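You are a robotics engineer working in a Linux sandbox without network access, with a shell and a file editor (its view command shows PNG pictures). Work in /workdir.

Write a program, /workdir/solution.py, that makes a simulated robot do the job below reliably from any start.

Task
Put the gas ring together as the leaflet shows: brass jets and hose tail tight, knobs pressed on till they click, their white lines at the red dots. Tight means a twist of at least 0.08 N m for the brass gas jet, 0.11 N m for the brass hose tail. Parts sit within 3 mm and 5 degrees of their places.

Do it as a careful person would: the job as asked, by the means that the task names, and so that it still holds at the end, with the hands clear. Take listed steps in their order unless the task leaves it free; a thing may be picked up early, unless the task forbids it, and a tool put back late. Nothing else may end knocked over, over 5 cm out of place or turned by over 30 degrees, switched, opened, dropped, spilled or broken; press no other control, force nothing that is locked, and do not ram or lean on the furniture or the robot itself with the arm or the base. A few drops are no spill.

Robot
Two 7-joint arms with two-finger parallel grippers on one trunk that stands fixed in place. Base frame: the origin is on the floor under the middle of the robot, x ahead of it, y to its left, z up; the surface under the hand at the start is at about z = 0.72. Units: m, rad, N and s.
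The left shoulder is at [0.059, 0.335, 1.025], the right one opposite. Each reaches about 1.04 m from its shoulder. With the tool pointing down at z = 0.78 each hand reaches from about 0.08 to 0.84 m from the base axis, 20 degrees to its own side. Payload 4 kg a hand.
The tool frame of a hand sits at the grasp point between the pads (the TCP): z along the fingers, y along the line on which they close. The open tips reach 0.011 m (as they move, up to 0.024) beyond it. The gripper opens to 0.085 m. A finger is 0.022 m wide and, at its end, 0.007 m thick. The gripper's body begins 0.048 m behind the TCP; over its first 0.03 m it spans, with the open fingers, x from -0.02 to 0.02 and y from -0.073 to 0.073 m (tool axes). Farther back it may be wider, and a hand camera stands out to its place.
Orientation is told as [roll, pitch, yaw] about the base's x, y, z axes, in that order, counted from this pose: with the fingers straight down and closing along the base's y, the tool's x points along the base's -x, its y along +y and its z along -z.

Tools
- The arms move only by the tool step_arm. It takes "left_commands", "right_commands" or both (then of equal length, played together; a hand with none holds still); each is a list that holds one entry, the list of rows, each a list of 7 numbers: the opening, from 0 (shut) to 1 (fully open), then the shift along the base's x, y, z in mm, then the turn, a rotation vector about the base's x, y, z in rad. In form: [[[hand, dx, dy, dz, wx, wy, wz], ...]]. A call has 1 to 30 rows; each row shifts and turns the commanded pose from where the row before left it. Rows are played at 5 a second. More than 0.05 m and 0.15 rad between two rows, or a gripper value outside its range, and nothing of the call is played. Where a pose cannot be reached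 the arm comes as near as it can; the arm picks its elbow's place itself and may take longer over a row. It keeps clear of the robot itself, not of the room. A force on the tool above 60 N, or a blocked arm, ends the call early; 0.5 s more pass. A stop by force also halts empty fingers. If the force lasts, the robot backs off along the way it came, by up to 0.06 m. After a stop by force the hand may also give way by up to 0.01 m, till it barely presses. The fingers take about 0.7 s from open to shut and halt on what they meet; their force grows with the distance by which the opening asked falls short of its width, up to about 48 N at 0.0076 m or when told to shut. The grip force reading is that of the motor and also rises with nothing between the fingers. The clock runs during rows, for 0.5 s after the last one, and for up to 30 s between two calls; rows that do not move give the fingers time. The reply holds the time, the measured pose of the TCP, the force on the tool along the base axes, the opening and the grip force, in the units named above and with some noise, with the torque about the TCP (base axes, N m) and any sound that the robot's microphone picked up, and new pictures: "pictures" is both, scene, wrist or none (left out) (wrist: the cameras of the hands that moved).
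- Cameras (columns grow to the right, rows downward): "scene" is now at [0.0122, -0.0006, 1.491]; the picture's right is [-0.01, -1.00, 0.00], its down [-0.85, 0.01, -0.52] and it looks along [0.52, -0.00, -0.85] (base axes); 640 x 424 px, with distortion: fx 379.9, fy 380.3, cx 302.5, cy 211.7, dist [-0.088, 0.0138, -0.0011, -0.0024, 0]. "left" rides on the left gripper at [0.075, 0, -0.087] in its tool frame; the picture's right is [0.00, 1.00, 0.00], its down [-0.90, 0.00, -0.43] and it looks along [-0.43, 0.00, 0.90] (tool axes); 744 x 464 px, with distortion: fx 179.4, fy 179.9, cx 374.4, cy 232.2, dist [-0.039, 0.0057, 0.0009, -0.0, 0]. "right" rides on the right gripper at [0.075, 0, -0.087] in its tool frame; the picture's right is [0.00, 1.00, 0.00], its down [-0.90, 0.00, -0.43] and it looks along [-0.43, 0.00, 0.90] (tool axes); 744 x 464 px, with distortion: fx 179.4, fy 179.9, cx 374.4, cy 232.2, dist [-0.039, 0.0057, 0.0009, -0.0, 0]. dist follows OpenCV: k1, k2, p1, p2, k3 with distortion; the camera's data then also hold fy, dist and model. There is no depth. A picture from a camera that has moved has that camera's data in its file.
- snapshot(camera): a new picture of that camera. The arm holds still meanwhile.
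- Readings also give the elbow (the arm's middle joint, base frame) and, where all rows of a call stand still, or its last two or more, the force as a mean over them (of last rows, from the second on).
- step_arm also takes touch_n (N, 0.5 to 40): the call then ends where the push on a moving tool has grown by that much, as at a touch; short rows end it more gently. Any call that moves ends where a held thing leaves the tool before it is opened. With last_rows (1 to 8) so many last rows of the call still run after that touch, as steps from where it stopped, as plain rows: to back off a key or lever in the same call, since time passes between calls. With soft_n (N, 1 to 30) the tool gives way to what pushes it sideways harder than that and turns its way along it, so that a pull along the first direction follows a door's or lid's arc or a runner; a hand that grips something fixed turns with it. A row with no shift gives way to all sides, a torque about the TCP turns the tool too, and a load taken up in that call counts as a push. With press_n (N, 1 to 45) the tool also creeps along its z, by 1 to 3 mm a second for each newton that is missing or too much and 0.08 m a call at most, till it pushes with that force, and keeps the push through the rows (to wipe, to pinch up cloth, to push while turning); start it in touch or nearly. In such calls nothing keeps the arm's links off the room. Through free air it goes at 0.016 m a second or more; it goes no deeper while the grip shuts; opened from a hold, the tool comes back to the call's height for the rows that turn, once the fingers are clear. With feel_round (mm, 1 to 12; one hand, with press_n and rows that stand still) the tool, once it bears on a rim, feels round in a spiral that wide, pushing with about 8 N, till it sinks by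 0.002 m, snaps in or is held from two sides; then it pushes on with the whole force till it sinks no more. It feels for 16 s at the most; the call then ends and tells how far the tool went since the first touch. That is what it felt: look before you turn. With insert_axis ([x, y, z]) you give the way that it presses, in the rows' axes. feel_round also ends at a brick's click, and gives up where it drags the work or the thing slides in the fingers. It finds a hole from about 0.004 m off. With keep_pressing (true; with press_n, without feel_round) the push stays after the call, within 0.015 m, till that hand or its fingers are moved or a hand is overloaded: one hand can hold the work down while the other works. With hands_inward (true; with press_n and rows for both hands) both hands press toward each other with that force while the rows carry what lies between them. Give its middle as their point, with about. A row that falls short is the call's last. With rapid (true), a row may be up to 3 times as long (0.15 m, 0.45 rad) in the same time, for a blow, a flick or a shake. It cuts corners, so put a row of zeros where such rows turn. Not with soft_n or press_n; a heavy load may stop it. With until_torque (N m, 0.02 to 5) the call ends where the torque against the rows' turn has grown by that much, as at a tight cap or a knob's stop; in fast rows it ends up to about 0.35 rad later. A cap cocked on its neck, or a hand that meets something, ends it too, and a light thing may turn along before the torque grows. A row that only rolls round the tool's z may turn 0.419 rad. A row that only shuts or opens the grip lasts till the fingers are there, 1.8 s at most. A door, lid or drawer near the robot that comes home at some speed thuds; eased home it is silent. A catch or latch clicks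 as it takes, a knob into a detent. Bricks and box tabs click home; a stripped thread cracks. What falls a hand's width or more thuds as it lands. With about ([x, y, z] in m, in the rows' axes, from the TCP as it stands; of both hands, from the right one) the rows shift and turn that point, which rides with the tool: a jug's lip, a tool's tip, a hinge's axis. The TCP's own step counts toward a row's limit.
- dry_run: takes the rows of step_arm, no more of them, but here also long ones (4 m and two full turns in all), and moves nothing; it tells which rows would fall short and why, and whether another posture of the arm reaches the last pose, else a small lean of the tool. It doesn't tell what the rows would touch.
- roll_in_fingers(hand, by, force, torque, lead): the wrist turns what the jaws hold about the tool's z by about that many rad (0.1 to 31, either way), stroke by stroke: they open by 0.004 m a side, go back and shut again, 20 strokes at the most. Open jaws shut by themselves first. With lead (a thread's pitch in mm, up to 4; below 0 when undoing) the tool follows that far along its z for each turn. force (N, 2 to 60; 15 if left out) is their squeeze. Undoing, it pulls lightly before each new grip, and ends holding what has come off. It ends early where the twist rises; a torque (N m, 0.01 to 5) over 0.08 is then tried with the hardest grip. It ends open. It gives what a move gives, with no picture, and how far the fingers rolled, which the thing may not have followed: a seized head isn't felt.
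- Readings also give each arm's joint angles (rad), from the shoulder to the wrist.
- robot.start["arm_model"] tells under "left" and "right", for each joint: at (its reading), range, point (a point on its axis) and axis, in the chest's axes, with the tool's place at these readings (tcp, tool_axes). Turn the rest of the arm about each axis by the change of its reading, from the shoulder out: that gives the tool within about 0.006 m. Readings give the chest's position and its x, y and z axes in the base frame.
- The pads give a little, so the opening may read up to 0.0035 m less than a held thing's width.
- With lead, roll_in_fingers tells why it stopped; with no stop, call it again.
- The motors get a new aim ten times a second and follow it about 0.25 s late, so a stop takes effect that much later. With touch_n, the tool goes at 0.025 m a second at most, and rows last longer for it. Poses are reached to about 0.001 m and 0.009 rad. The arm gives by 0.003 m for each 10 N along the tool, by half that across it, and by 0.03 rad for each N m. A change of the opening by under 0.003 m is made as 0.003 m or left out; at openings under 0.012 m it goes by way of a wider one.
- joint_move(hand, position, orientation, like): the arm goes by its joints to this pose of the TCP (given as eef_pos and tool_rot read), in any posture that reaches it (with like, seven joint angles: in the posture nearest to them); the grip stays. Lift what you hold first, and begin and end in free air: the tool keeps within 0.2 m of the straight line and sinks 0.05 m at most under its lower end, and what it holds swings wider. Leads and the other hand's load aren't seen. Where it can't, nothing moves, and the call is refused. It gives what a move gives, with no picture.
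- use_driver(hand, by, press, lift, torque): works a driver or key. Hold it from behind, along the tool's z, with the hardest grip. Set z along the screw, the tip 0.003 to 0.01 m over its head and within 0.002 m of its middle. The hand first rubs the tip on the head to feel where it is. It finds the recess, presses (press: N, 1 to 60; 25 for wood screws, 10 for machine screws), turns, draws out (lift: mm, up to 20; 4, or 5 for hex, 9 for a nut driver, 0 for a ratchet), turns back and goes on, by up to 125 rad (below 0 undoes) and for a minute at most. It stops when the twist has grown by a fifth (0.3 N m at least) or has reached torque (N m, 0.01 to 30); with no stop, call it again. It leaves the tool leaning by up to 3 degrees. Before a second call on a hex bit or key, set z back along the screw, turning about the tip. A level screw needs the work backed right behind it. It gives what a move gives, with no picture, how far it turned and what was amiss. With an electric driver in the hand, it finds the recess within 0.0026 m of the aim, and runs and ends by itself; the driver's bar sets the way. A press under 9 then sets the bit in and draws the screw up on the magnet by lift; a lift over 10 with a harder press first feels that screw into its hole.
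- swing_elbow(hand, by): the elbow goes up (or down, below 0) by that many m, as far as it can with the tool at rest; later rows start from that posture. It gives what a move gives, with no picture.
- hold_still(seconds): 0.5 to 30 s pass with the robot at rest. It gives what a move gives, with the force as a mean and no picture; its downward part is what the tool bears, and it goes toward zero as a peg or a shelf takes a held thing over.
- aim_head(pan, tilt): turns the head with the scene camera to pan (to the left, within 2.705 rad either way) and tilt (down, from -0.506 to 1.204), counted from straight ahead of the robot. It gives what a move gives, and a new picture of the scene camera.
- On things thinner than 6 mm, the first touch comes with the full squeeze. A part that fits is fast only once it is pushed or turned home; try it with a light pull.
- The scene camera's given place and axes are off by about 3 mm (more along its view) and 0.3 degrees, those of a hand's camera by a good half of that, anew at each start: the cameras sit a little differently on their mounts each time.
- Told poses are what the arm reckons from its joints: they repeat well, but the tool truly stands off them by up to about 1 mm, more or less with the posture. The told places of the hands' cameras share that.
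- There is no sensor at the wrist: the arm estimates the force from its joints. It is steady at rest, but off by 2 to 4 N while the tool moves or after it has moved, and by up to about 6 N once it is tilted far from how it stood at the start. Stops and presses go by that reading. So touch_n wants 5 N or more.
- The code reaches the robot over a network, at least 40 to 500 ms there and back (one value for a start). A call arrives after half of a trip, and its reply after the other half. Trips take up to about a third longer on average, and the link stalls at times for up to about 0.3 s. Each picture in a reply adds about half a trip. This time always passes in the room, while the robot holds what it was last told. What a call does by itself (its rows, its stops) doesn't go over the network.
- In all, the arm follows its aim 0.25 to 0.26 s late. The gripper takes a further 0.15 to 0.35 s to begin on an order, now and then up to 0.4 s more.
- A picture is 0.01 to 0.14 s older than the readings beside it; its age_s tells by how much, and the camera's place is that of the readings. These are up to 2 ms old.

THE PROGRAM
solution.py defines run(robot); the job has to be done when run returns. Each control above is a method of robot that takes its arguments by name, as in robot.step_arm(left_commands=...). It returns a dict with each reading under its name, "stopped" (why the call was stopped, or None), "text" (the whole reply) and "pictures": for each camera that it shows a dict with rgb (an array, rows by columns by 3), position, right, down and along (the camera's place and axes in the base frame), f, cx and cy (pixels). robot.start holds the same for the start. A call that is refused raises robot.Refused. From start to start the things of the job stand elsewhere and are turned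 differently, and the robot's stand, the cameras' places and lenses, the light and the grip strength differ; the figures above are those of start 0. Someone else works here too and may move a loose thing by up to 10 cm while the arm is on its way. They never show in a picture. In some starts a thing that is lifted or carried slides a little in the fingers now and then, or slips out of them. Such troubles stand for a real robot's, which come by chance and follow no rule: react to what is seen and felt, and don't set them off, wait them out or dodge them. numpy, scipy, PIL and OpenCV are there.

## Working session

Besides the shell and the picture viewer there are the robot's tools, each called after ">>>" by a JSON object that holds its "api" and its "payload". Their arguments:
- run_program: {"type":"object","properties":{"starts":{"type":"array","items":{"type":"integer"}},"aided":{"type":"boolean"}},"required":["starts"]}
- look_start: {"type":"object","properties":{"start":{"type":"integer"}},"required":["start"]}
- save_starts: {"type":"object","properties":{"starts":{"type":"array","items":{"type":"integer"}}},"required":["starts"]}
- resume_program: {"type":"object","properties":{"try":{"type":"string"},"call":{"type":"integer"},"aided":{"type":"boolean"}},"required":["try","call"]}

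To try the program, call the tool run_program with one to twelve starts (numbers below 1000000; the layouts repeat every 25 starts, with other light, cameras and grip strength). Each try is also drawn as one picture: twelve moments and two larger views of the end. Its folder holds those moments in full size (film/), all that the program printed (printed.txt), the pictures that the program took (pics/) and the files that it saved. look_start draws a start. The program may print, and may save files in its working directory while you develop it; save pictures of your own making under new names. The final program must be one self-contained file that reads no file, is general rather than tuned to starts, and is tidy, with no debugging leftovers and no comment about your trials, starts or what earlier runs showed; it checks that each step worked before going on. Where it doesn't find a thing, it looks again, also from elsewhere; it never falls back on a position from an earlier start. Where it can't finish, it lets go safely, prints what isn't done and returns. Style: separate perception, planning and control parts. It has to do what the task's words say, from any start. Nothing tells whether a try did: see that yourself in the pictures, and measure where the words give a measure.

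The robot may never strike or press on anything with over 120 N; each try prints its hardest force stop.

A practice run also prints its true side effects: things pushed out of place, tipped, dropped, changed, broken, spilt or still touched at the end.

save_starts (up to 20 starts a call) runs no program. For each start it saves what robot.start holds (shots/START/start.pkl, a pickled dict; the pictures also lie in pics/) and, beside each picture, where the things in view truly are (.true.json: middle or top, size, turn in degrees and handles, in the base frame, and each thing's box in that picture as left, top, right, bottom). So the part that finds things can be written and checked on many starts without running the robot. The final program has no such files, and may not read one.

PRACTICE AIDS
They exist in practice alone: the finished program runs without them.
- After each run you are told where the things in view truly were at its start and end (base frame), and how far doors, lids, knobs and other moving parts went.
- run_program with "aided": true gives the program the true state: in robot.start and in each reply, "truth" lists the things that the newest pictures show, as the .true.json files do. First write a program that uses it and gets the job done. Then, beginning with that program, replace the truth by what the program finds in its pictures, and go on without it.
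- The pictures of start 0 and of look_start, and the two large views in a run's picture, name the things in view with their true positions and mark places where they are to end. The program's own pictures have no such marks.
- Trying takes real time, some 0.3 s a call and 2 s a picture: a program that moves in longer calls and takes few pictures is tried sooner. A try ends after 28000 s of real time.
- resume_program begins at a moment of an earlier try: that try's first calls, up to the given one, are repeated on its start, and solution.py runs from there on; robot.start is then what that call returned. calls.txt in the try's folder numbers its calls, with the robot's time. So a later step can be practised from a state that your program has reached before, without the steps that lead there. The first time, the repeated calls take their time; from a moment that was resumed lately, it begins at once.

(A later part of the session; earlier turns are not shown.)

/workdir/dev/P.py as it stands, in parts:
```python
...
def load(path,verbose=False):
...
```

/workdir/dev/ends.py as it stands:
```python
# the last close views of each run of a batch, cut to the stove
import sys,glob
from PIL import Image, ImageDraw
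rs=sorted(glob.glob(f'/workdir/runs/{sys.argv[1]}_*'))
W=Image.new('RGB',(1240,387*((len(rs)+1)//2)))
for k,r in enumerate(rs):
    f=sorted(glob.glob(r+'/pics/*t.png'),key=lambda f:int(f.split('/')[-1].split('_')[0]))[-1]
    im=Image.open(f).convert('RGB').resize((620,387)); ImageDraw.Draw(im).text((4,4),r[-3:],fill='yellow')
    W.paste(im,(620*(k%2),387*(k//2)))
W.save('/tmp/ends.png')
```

View /tmp/ends.png

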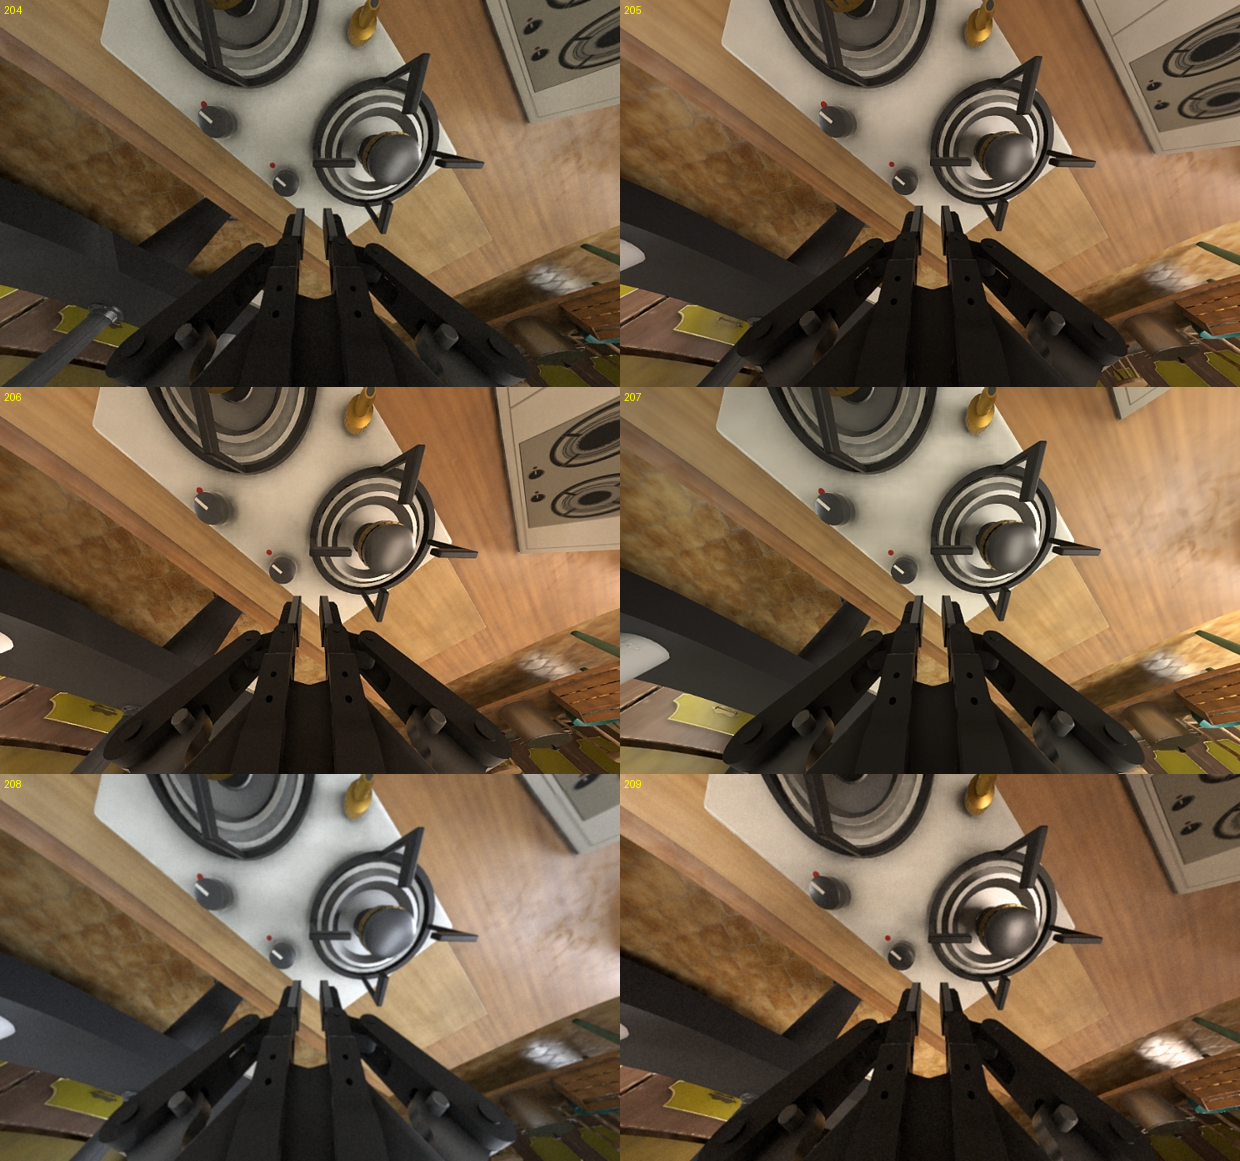

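>>> {"api": "run_program", "payload": {"starts": [210,211,213,214,215,216]}}

```text
start 210: the program ran to its end; ended at 1052 s after 442 calls; force stops 0; side effects: none; picture: runs/025_start210/film.png
truly, at the start (base frame, m): burner drip ring middle [0.558, 0.462, 0.737], turned 46.0 degrees; burner throat middle [0.85, 0.276, 0.739], turned -142.0 degrees; large flame crown middle [0.675, -0.147, 0.736], turned -90.0 degrees; large burner cap middle [0.535, 0.32, 0.737], turned 33.0 degrees; round pan support middle [0.794, 0.464, 0.763], turned -5.0 degrees; burner drip ring middle [0.542, -0.313, 0.737], turned 175.0 degrees; burner throat middle [0.823, -0.138, 0.739], turned 173.0 degrees; small flame crown middle [0.667, 0.526, 0.736], turned -176.0 degrees; small burner cap middle [0.549, -0.142, 0.737], turned -104.0 degrees; round pan support middle [0.723, -0.269, 0.763], turned -90.0 degrees; brass gas jet middle [0.535, 0.136, 0.739], turned 32.0 degrees; gas ring knob middle [0.54, 0.233, 0.74], turned -115.0 degrees; brass gas jet middle [0.521, 0.053, 0.739], turned -31.0 degrees; gas ring knob middle [0.539, -0.021, 0.74], turned 124.0 degrees; brass hose tail middle [0.543, 0.093, 0.748], turned -90.0 degrees; table gas ring middle [0.693, 0.093, 0.761], turned -90.0 degrees
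truly, at the end (base frame, m): burner drip ring middle [0.717, 0.191, 0.779], turned 4.0 degrees; burner throat middle [0.717, 0.19, 0.795], turned -172.0 degrees; large flame crown middle [0.717, 0.189, 0.815], turned -46.0 degrees; large burner cap middle [0.718, 0.189, 0.822], turned 19.0 degrees; round pan support middle [0.718, 0.19, 0.805], turned -90.0 degrees; burner drip ring middle [0.717, -0.004, 0.779], turned 172.0 degrees; burner throat middle [0.717, -0.004, 0.795], turned 174.0 degrees; small flame crown middle [0.718, -0.004, 0.815], turned -114.0 degrees; small burner cap middle [0.717, -0.004, 0.822], turned -14.0 degrees; round pan support middle [0.717, -0.004, 0.805], turned -90.0 degrees; gas ring knob middle [0.618, 0.141, 0.785], turned -90.0 degrees; gas ring knob middle [0.618, 0.044, 0.785], turned -89.0 degrees; brass hose tail middle [0.773, 0.093, 0.794], turned -148.0 degrees
The hose tail is tight: it withstands 0.31 N m.
The left gas jet is tight: it withstands 0.28 N m.
Trouble with the right gas jet: the fingers didn't close on the part.
Looking for the right gas jet.
The right gas jet is tight: it withstands 0.35 N m.
The left knob has clicked home.
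The right knob has clicked home.
The gas ring is put together.

start 211: the program ran to its end; ended at 1118 s after 469 calls; force stops 0; side effects: none; picture: runs/025_start211/film.png
truly, at the start (base frame, m): burner drip ring middle [0.543, 0.397, 0.737], turned -167.0 degrees; burner throat middle [0.76, 0.278, 0.749], turned -90.0 degrees; large flame crown middle [0.675, -0.197, 0.736], turned -90.0 degrees; large burner cap middle [0.538, 0.296, 0.737], turned -89.0 degrees; round pan support middle [0.723, 0.405, 0.763], turned -90.0 degrees; burner drip ring middle [0.527, -0.321, 0.737], turned -103.0 degrees; burner throat middle [0.819, -0.192, 0.739], turned 56.0 degrees; small flame crown middle [0.675, 0.283, 0.736], turned -90.0 degrees; small burner cap middle [0.59, -0.201, 0.737], turned 15.0 degrees; round pan support middle [0.723, -0.319, 0.763], turned -90.0 degrees; brass gas jet middle [0.557, 0.083, 0.739], turned 8.0 degrees; gas ring knob middle [0.54, 0.183, 0.74], turned -115.0 degrees; brass gas jet middle [0.518, -0.079, 0.739], turned 65.0 degrees; gas ring knob middle [0.524, -0.186, 0.74], turned -98.0 degrees; brass hose tail middle [0.549, -0.029, 0.739], turned 49.0 degrees; table gas ring middle [0.693, 0.043, 0.761], turned -90.0 degrees
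truly, at the end (base frame, m): burner drip ring middle [0.717, 0.14, 0.779], turned -32.0 degrees; burner throat middle [0.717, 0.14, 0.795], turned -105.0 degrees; large flame crown middle [0.717, 0.14, 0.815], turned 30.0 degrees; large burner cap middle [0.718, 0.14, 0.822], turned -103.0 degrees; round pan support middle [0.717, 0.14, 0.805], turned -180.0 degrees; burner drip ring middle [0.717, -0.053, 0.779], turned -103.0 degrees; burner throat middle [0.718, -0.054, 0.795], turned 97.0 degrees; small flame crown middle [0.718, -0.054, 0.815], turned -46.0 degrees; small burner cap middle [0.718, -0.054, 0.822], turned -27.0 degrees; round pan support middle [0.717, -0.054, 0.805], turned -90.0 degrees; gas ring knob middle [0.618, 0.092, 0.785], turned -90.0 degrees; gas ring knob middle [0.618, -0.005, 0.785], turned -90.0 degrees; brass hose tail middle [0.773, 0.043, 0.794], turned -101.0 degrees
The hose tail is tight: it withstands 0.26 N m.
The left gas jet is tight: it withstands 0.43 N m.
The right gas jet is tight: it withstands 0.23 N m.
The left knob has clicked home.
The right knob has clicked home.
The gas ring is put together.

start 213: the program ran to its end; ended at 1031 s after 473 calls; force stops 0; side effects: none; picture: runs/025_start213/film.png
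truly, at the start (base frame, m): burner drip ring middle [0.518, 0.461, 0.737], turned -111.0 degrees; burner throat middle [0.818, 0.316, 0.744], turned 165.0 degrees; large flame crown middle [0.675, -0.147, 0.736], turned -90.0 degrees; large burner cap middle [0.524, 0.33, 0.737], turned 84.0 degrees; round pan support middle [0.736, 0.456, 0.763], turned -6.0 degrees; burner drip ring middle [0.568, -0.328, 0.737], turned 128.0 degrees; burner throat middle [0.76, -0.142, 0.749], turned -90.0 degrees; small flame crown middle [0.649, 0.332, 0.736], turned 166.0 degrees; small burner cap middle [0.538, -0.161, 0.737], turned -30.0 degrees; round pan support middle [0.723, -0.269, 0.763], turned -90.0 degrees; brass gas jet middle [0.561, 0.154, 0.739], turned -97.0 degrees; gas ring knob middle [0.5, 0.248, 0.736], turned -18.0 degrees; brass gas jet middle [0.545, 0.004, 0.739], turned 112.0 degrees; gas ring knob middle [0.543, -0.091, 0.74], turned -76.0 degrees; brass hose tail middle [0.556, 0.091, 0.739], turned 171.0 degrees; table gas ring middle [0.693, 0.093, 0.761], turned -90.0 degrees
truly, at the end (base frame, m): burner drip ring middle [0.716, 0.19, 0.779], turned -169.0 degrees; burner throat middle [0.717, 0.19, 0.795], turned 117.0 degrees; large flame crown middle [0.717, 0.19, 0.815], turned -48.0 degrees; large burner cap middle [0.718, 0.189, 0.822], turned 69.0 degrees; round pan support middle [0.716, 0.191, 0.805], turned -90.0 degrees; burner drip ring middle [0.717, -0.004, 0.779], turned 111.0 degrees; burner throat middle [0.718, -0.004, 0.795], turned -75.0 degrees; small flame crown middle [0.717, -0.004, 0.815], turned -174.0 degrees; small burner cap middle [0.718, -0.004, 0.822], turned -108.0 degrees; round pan support middle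 [0.717, -0.004, 0.805], turned -90.0 degrees; gas ring knob middle [0.618, 0.142, 0.785], turned -90.0 degrees; gas ring knob middle [0.618, 0.045, 0.785], turned -90.0 degrees; brass hose tail middle [0.773, 0.093, 0.794], turned -166.0 degrees
Trouble with the hose tail: it slips from the fingers.
Looking for the hose tail.
The hose tail is tight: it withstands 0.22 N m.
The left gas jet is tight: it withstands 0.44 N m.
The right gas jet is tight: it withstands 0.27 N m.
The left knob has clicked home.
The right knob has clicked home.
The gas ring is put together.

start 214: the program ran to its end; ended at 866 s after 328 calls; force stops 0; side effects: parrilla jet right on the floor; picture: runs/025_start214/film.png
truly, at the start (base frame, m): burner drip ring middle [0.547, 0.385, 0.737], turned 61.0 degrees; burner throat middle [0.794, 0.233, 0.749], turned 13.0 degrees; large flame crown middle [0.675, -0.247, 0.736], turned -90.0 degrees; large burner cap middle [0.575, 0.255, 0.737], turned -90.0 degrees; round pan support middle [0.777, 0.397, 0.761], turned -149.0 degrees; burner drip ring middle [0.537, -0.374, 0.737], turned 92.0 degrees; burner throat middle [0.76, -0.242, 0.749], turned -90.0 degrees; small flame crown middle [0.675, 0.233, 0.736], turned -90.0 degrees; small burner cap middle [0.537, -0.199, 0.737], turned -90.0 degrees; round pan support middle [0.723, -0.369, 0.763], turned -90.0 degrees; brass gas jet middle [0.518, 0.049, 0.739], turned 67.0 degrees; gas ring knob middle [0.532, 0.163, 0.74], turned 81.0 degrees; brass gas jet middle [0.488, -0.047, 0.729], turned -89.0 degrees; gas ring knob middle [0.499, -0.097, 0.736], turned -165.0 degrees; brass hose tail middle [0.55, 0.003, 0.739], turned 95.0 degrees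; table gas ring middle [0.693, -0.007, 0.761], turned -90.0 degrees
truly, at the end (base frame, m): burner drip ring middle [0.547, 0.385, 0.737], turned 61.0 degrees; burner throat middle [0.794, 0.233, 0.749], turned 13.0 degrees; large flame crown middle [0.675, -0.247, 0.736], turned -90.0 degrees; large burner cap middle [0.575, 0.255, 0.737], turned -90.0 degrees; round pan support middle [0.777, 0.397, 0.761], turned -149.0 degrees; burner drip ring middle [0.537, -0.374, 0.737], turned 92.0 degrees; burner throat middle [0.76, -0.242, 0.749], turned -90.0 degrees; small flame crown middle [0.675, 0.233, 0.736], turned -90.0 degrees; small burner cap middle [0.537, -0.199, 0.737], turned -90.0 degrees; round pan support middle [0.723, -0.369, 0.763], turned -90.0 degrees; brass gas jet middle [0.717, 0.09, 0.795], turned 154.0 degrees; gas ring knob middle [0.532, 0.163, 0.74], turned 81.0 degrees; brass gas jet middle [0.526, 0.043, 0.009], turned 154.0 degrees; gas ring knob middle [0.499, -0.097, 0.736], turned -165.0 degrees; brass hose tail middle [0.773, -0.007, 0.794], turned 171.0 degrees
The hose tail is tight: it withstands 0.33 N m.
The left gas jet is tight: it withstands 0.34 N m.
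Trouble with the right gas jet: it slips from the fingers.
Looking for the right gas jet.
Stopped, because the right gas jet can't be found. Not fitted: right gas jet, left knob, right knob, left drip ring, right drip ring, left burner throat, right burner throat, left large flame crown, right small flame crown, left large burner cap, right small burner cap, left pan support, right pan support

start 215: the program ran to its end; ended at 1292 s after 503 calls; force stops 0; side effects: none; picture: runs/025_start215/film.png
truly, at the start (base frame, m): burner drip ring middle [0.56, 0.449, 0.737], turned 111.0 degrees; burner throat middle [0.833, 0.103, 0.739], turned -178.0 degrees; large flame crown middle [0.695, -0.192, 0.736], turned -92.0 degrees; large burner cap middle [0.602, 0.282, 0.737], turned -50.0 degrees; round pan support middle [0.788, 0.483, 0.759], turned 114.0 degrees; burner drip ring middle [0.517, -0.405, 0.735], turned 165.0 degrees; burner throat middle [0.77, -0.21, 0.749], turned -179.0 degrees; small flame crown middle [0.692, 0.287, 0.736], turned 11.0 degrees; small burner cap middle [0.533, -0.222, 0.737], turned -145.0 degrees; round pan support middle [0.709, -0.409, 0.762], turned 0.0 degrees; brass gas jet middle [0.543, 0.103, 0.739], turned -90.0 degrees; gas ring knob middle [0.561, 0.201, 0.74], turned -180.0 degrees; brass gas jet middle [0.519, -0.076, 0.739], turned 83.0 degrees; gas ring knob middle [0.503, -0.153, 0.737], turned 131.0 degrees; brass hose tail middle [0.487, 0.022, 0.729], turned 176.0 degrees; table gas ring middle [0.693, 0.043, 0.761], turned -90.0 degrees
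truly, at the end (base frame, m): burner drip ring middle [0.718, 0.139, 0.779], turned -55.0 degrees; burner throat middle [0.718, 0.14, 0.795], turned 167.0 degrees; large flame crown middle [0.717, 0.14, 0.815], turned -109.0 degrees; large burner cap middle [0.718, 0.139, 0.822], turned -36.0 degrees; round pan support middle [0.718, 0.14, 0.805], turned 0.0 degrees; burner drip ring middle [0.718, -0.054, 0.779], turned 17.0 degrees; burner throat middle [0.717, -0.054, 0.795], turned -165.0 degrees; small flame crown middle [0.718, -0.054, 0.815], turned 55.0 degrees; small burner cap middle [0.718, -0.053, 0.822], turned 154.0 degrees; round pan support middle [0.716, -0.055, 0.805], turned 90.0 degrees; gas ring knob middle [0.618, 0.091, 0.785], turned -90.0 degrees; gas ring knob middle [0.618, -0.006, 0.785], turned -90.0 degrees; brass hose tail middle [0.773, 0.043, 0.794], turned 50.0 degrees
The hose tail is tight: it withstands 0.22 N m.
The left gas jet is tight: it withstands 0.29 N m.
The right gas jet is tight: it withstands 0.27 N m.
The left knob has clicked home.
The right knob has clicked home.
The gas ring is put together.

start 216: the program ran to its end; ended at 1009 s after 463 calls; force stops 0; side effects: none; picture: runs/025_start216/film.png
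truly, at the start (base frame, m): burner drip ring middle [0.546, 0.45, 0.737], turned -141.0 degrees; burner throat middle [0.831, 0.245, 0.739], turned 2.0 degrees; large flame crown middle [0.675, -0.197, 0.736], turned -90.0 degrees; large burner cap middle [0.534, 0.298, 0.737], turned 97.0 degrees; round pan support middle [0.784, 0.382, 0.763], turned -154.0 degrees; burner drip ring middle [0.537, -0.352, 0.737], turned -68.0 degrees; burner throat middle [0.785, -0.206, 0.749], turned -7.0 degrees; small flame crown middle [0.623, 0.272, 0.736], turned -152.0 degrees; small burner cap middle [0.502, -0.181, 0.734], turned -68.0 degrees; round pan support middle [0.723, -0.319, 0.763], turned -90.0 degrees; brass gas jet middle [0.518, 0.071, 0.739], turned -139.0 degrees; gas ring knob middle [0.542, 0.211, 0.74], turned -75.0 degrees; brass gas jet middle [0.543, -0.017, 0.739], turned -90.0 degrees; gas ring knob middle [0.501, -0.074, 0.736], turned 164.0 degrees; brass hose tail middle [0.501, 0.007, 0.733], turned 161.0 degrees; table gas ring middle [0.693, 0.043, 0.761], turned -90.0 degrees
truly, at the end (base frame, m): burner drip ring middle [0.717, 0.14, 0.779], turned 173.0 degrees; burner throat middle [0.717, 0.14, 0.795], turned -31.0 degrees; large flame crown middle [0.718, 0.14, 0.815], turned 28.0 degrees; large burner cap middle [0.718, 0.139, 0.822], turned 82.0 degrees; round pan support middle [0.717, 0.14, 0.805], turned 180.0 degrees; burner drip ring middle [0.717, -0.054, 0.779], turned -67.0 degrees; burner throat middle [0.716, -0.055, 0.795], turned -9.0 degrees; small flame crown middle [0.717, -0.054, 0.815], turned -106.0 degrees; small burner cap middle [0.716, -0.054, 0.822], turned 61.0 degrees; round pan support middle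 [0.717, -0.054, 0.805], turned -90.0 degrees; gas ring knob middle [0.618, 0.091, 0.785], turned -90.0 degrees; gas ring knob middle [0.618, -0.006, 0.785], turned -88.0 degrees; brass hose tail middle [0.773, 0.042, 0.794], turned -143.0 degrees
The hose tail is tight: it withstands 0.33 N m.
The left gas jet is tight: it withstands 0.30 N m.
The right gas jet is tight: it withstands 0.36 N m.
The left knob has clicked home.
The right knob has clicked home.
The gas ring is put together.
```

```bash
cd /workdir && md5sum solution.py && wc -l solution.py && python dev/ends.py 025 && ls runs/025_start214 && tail -30 runs/025_start214/printed.txt
```

```text
e17390fbe1061c2a82836858a07a891a  solution.py
2011 solution.py
calls.txt
film
film.png
pics
printed.txt
solution.py
The hose tail is tight: it withstands 0.33 N m.
The left gas jet is tight: it withstands 0.34 N m.
Trouble with the right gas jet: it slips from the fingers.
Looking for the right gas jet.
Stopped, because the right gas jet can't be found. Not fitted: right gas jet, left knob, right knob, left drip ring, right drip ring, left burner throat, right burner throat, left large flame crown, right small flame crown, left large burner cap, right small burner cap, left pan support, right pan support
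```

View /tmp/ends.png

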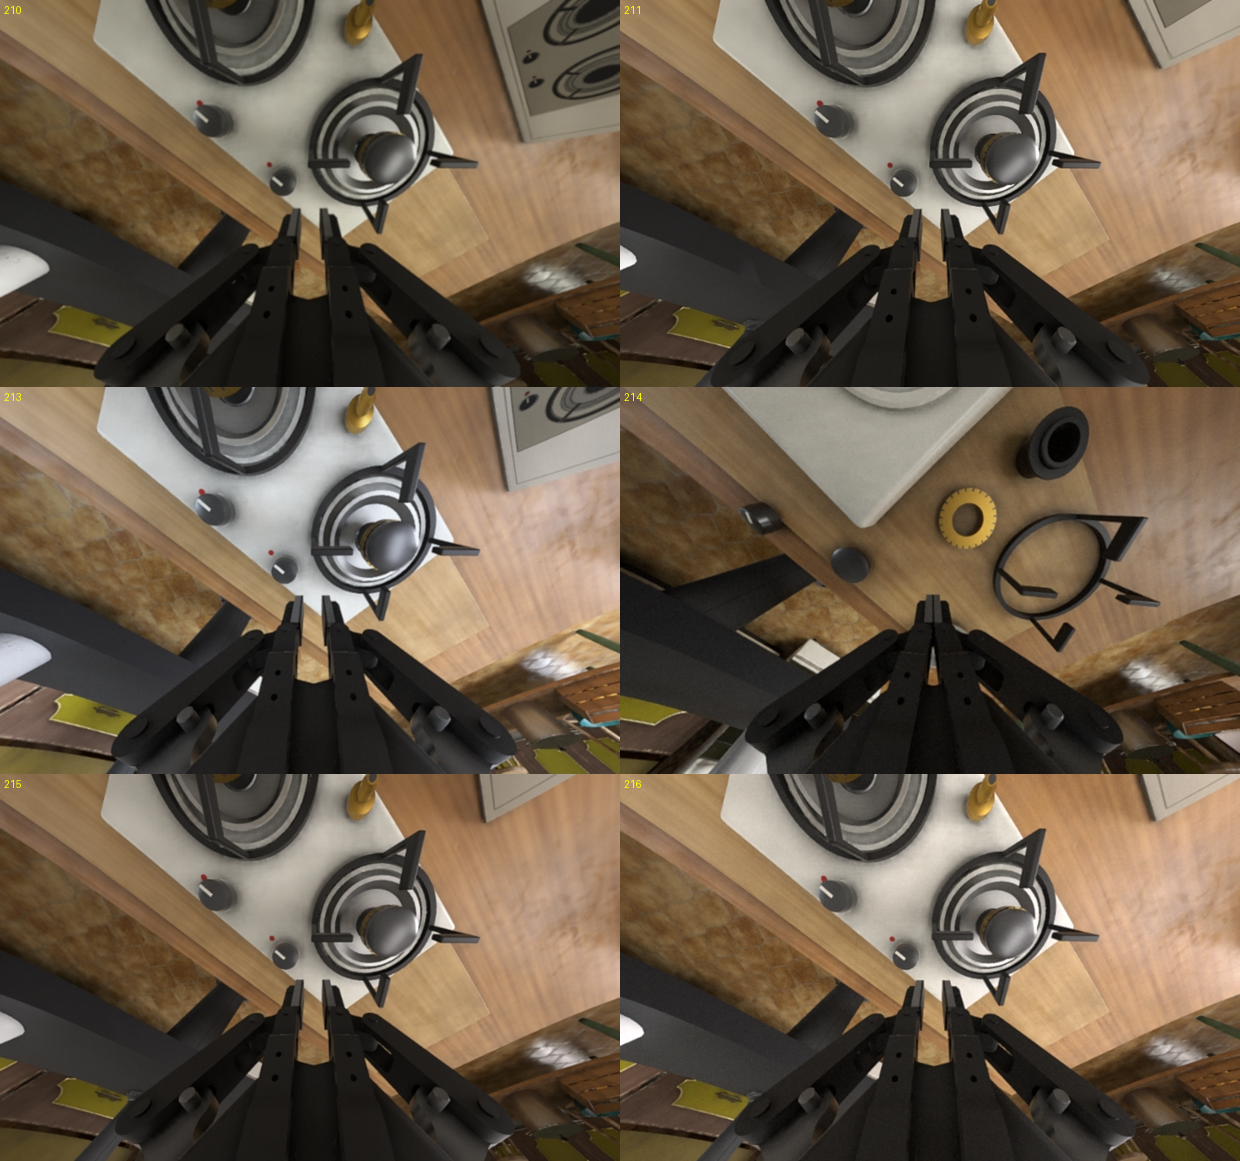

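View /workdir/runs/025_start214/film.png

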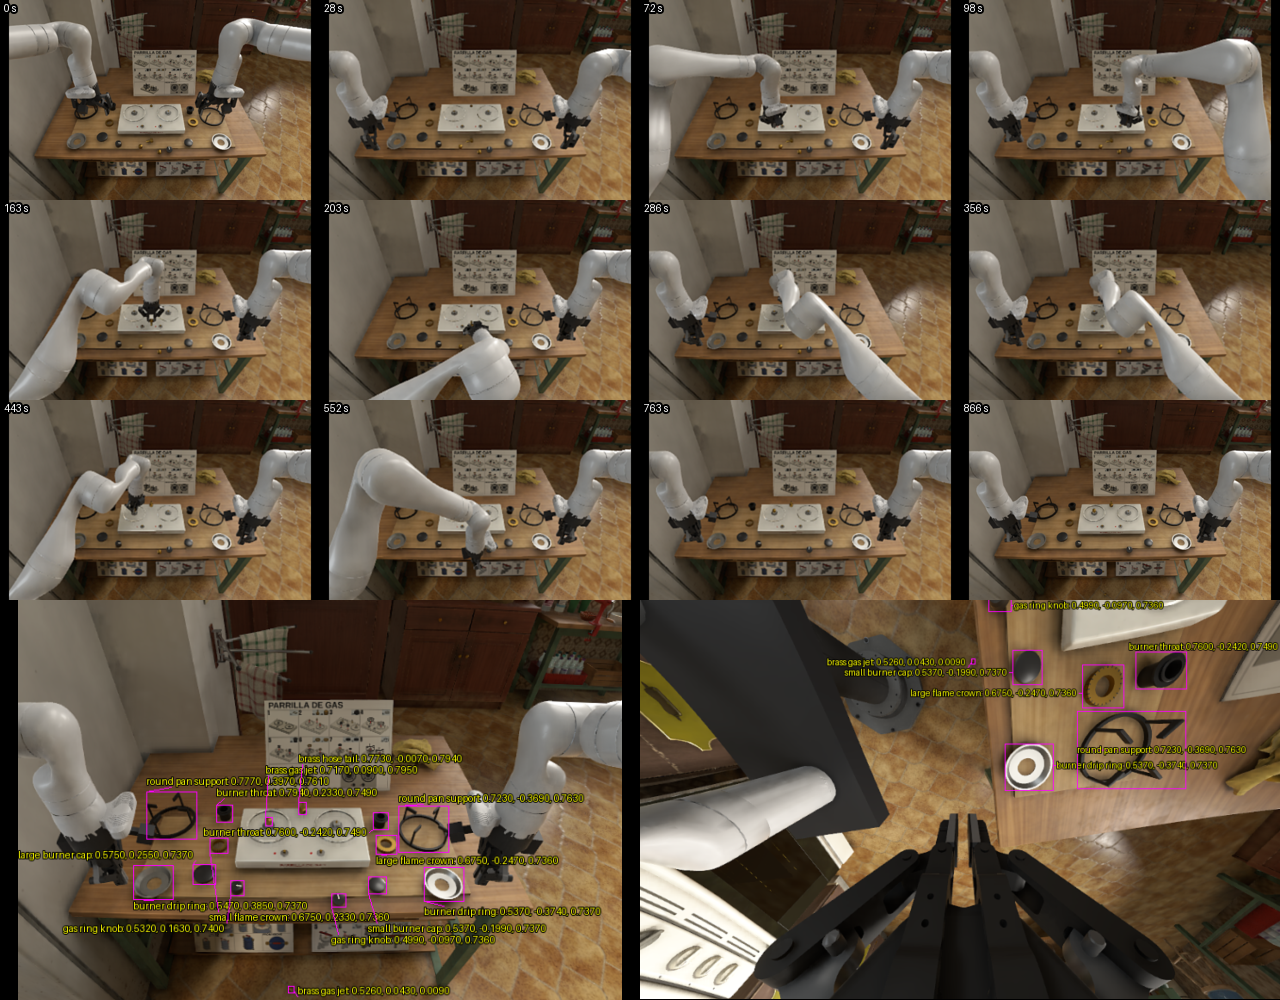

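```bash
cd /workdir && wc -l runs/025_start214/calls.txt && awk '{ print }' runs/025_start214/calls.txt | cut -c1-220 | awk 'NR>0' | sed -n '1,3p' && grep -n -i -E "thud|slip|leav|left the|stopped" runs/025_start214/calls.txt | cut -c1-260 | head -30; ls runs/025_start214/pics | grep -v json | tr '\n' ' '; ls runs/025_start214/film
```

```text
328 runs/025_start214/calls.txt
1 3.4 s step_arm
2 6.5 s step_arm
3 8.8 s step_arm
000_left.png 000_right.png 000_scene.png 002_right.png 004_right.png 005_right.png 007_right.png 008_right.png 010_right.png 014_left.png 016_left.png 017_left.png 019_left.png 020_left.png 022_left.png 023_left.png 025_left.png 026_left.png 027_left.png 029_left.png 030_left.png 031_left.png 033_left.png 037_right.png 039_right.png 040_right.png 041_right.png 043_right.png 044_right.png 045_right.png 047_right.png 048_right.png 049_right.png 051_right.png 052_right.png 053_right.png 056_left.png 070_left.png 071_left.png 072_left.png 073_left.png 075_left.png 088_left.png 089_left.png 092_right.png 104_right.png 106_right.png 177_right.png 178_right.png 180_left.png 192_left.png 194_left.png 249_left.png 250_left.png 251_left.png 252_left.png 254_left.png 255_left.png 256_left.png 264_right.png 265_right.png 266_right.png 268_right.png 269_right.png 270_right.png 271_right.png 272_right.png 273_right.png 274_right.png 275_right.png 276_right.png 277_right.png 278_right.png 280_right.png 281_right.png 283_left.png 284_left.png 285_left.png 286_left.png 287_left.png 288_left.png 289_left.png 290_left.png 291_left.png 294_right.png 295_right.png 296_right.png 297_right.png 298_right.png 299_right.png 300_right.png 301_right.png 302_right.png 304_left.png 306_left.png 307_left.png 308_left.png 309_left.png 310_left.png 311_left.png 312_left.png 313_left.png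 314_left.png 315_left.png 316_left.png 317_left.png 319_right.png 321_right.png 322_right.png 323_right.png 324_right.png 325_right.png 326_right.png 327_right.png 328_right.png 330_left.png 331_left.png 332_left.png 333_left.png 337_left.png 338_left.png 339_left.png 340_left.png 341_left.png 342_left.png 343_left.png 344_left.png 345_left.png 346_left.png 347_left.png 348_left.png 349_left.png 351_right.png 353_right.png 354_right.png 355_right.png 356_right.png 357_right.png 358_right.png 359_right.png 360_right.png 364_left.png 365_left.png 366_left.png 367_left.png 369_right.png 371_right.png 372_right.png 373_right.png 00_0s.png
01_28s.png
02_72s.png
03_98s.png
04_163s.png
05_203s.png
06_286s.png
07_356s.png
08_443s.png
09_552s.png
10_763s.png
11_866s.png
```

```bash
cd /workdir && grep -n "slips from the fingers" -B40 -A12 solution.py | sed -n 1,220p
```

```text
1870-                best = max(best, self.likeliest(seat, self.sweep(yaw), bench.board.p, 1), key=lambda body: body.score)
1871-        if not best.score:
1872-            raise Unfinished(f"the {seat.name} can't be found")
1873-        bench.loose.append(best)
1874-        return best
1875-
1876-    def part_for(self, seat):
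1877-        """Of the loose parts of the seat's kind, the one at the seat, else the one farthest to the seat's side."""
1878-        place = seat.pose(self.bench.stove).p
1879-        return max((body for body in self.bench.loose if body.shape is seat.shape), default=None,
1880-                   key=lambda body: (np.linalg.norm(body.pose.p - place) < 0.03, body.pose.p[1] * np.sign(seat.at[1])))
1881-
1882-    def sits_on(self, body, seat):
1883-        """Whether a part is in its seat, or on its thread over it."""
1884-        miss = seat.pose(self.bench.stove).inverse() @ body.pose
1885-        spin = wrap(miss.yaw, body.shape.repeat) if body.shape.repeat else 0
1886-        distance = np.linalg.norm(miss.p - Z * np.clip(miss.p[2], 0, seat.proud))
1887-        return distance < 2.5 * MM and miss.tilt < np.radians(10 if seat.twist else 4) and abs(spin) < np.radians(3)
1888-
1889-    # ------------------------------------------------------------ handling
1890-
1891-    def carry(self, body, seat, moves, aside):
1892-        """Makes a part's next move toward its seat, and notes it with the earlier moves unless the part slips.
1893-        If the part won't go there it is put back, and the stove is checked."""
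1894-        move = plan_move(body, seat.pose(self.bench.stove, seat.proud), self.postures(), self.bench, moves, aside)
1895-        if not move:
1896-            raise Hindered("no arm can take it as it lies")
1897-        moves.append(move)
1898-        arm, grips, terrain = self.use(move.side), move.grips, self.bench.terrain(without=body)
1899-        view = arm.travel(backed_off(move.pick), self.terrain(), grips.opening, look=True)
1900-        seen = confirm(body, view, terrain)
1901-        if not seen:
1902-            raise Hindered("it isn't where it was")
1903-        body.pose, body.views = seen.pose, []
1904-        arm.take(body, move.hold, grips)
1905-        delivered = arm.deliver(move.goal, terrain, move.to_seat)
1906-        set_down = delivered or arm.deliver(seen.pose, terrain)
1907-        body.pose = move.goal if delivered and move.to_seat else arm.tool @ arm.load.pose
1908-        if not arm.holds():
1909-            moves.pop()
1910:            raise Slipped("it slips from the fingers")
1911-        if not set_down:
1912-            raise Hindered("it is caught")
1913-        arm.let_go(grips.release)
1914-        if not delivered:
1915-            print(f"The {seat.name} didn't get to its goal and has been put back.")
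1916-            self.check_stove()
1917-
1918-    def tighten(self, body, seat):
1919-        """Screws a part home. Tells whether it is tight."""
1920-        pose, terrain = seat.pose(self.bench.stove), self.bench.terrain(without=body)
1921-        stroke = plan_stroke(body.shape, pose, self.postures(), terrain)
1922-        if not stroke:
```

```bash
cd /workdir && sed -n '205,245p' runs/025_start214/calls.txt; cat > /tmp/m214.py <<'EOF'
from PIL import Image, ImageDraw
import glob, json
names=['249_left','250_left','251_left','252_left','254_left','255_left','256_left','264_right','265_right']
W,H=496,309
im=Image.new('RGB',(W*3,H*3))
for i,n in enumerate(names):
    p=Image.open(f'/workdir/runs/025_start214/pics/{n}.png').convert('RGB').resize((W,H))
    j=json.load(open(f'/workdir/runs/025_start214/pics/{n}.json'))
    ImageDraw.Draw(p).text((4,4),n+' '+str([round(x,3) for x in j.get('position',[0,0,0])]),fill=(255,255,0))
    im.paste(p,(W*(i%3),H*(i//3)))
im.save('/tmp/m214.png')
EOF
python /tmp/m214.py
```

```text
205 538.4 s step_arm
206 539.5 s step_arm
207 540.9 s step_arm
208 542.0 s step_arm
209 543.3 s step_arm
210 545.5 s step_arm
211 547.6 s step_arm
212 549.7 s step_arm
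213 552.1 s step_arm
214 554.8 s step_arm
215 557.0 s step_arm
216 562.3 s step_arm
217 565.3 s step_arm
218 566.8 s step_arm
219 568.3 s step_arm
220 569.9 s step_arm
221 571.3 s step_arm
222 572.8 s step_arm
223 576.2 s step_arm
224 578.7 s step_arm
225 581.0 s step_arm
226 583.2 s step_arm
227 585.5 s step_arm
228 590.5 s step_arm
229 592.7 s step_arm
230 595.4 s step_arm
231 597.7 s step_arm
232 601.2 s step_arm
233 603.8 s step_arm
234 606.6 s step_arm
235 608.9 s step_arm
236 612.4 s step_arm
237 615.0 s step_arm
238 617.9 s step_arm
239 620.1 s step_arm
240 624.5 s step_arm
241 628.3 s step_arm
242 631.3 s step_arm
243 633.7 s step_arm
244 635.7 s step_arm
245 638.7 s step_arm
```

View /tmp/m214.png

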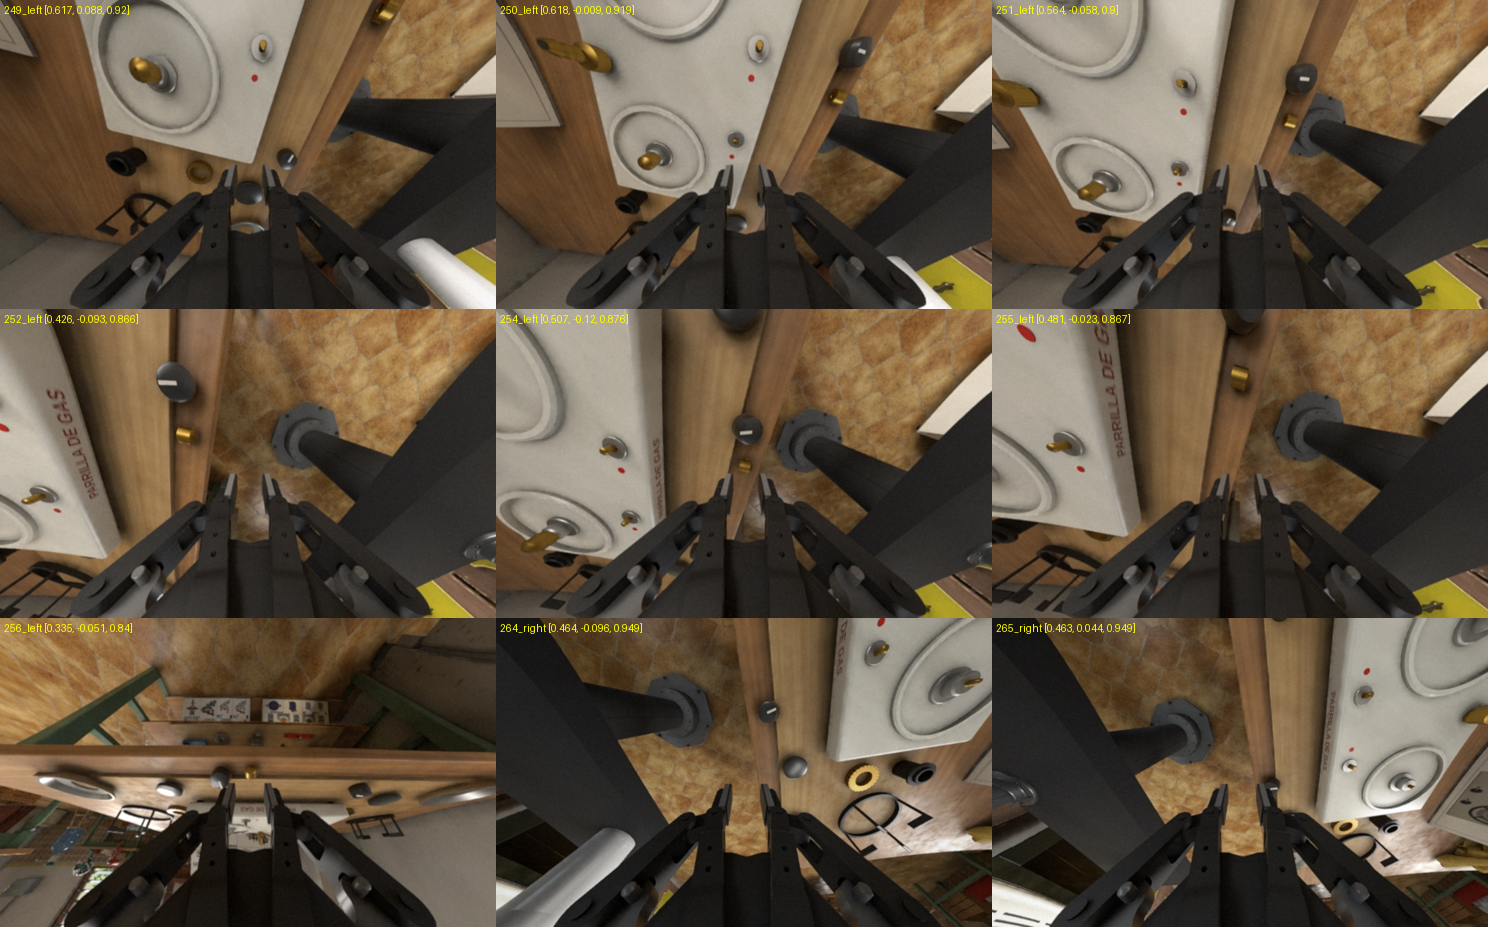

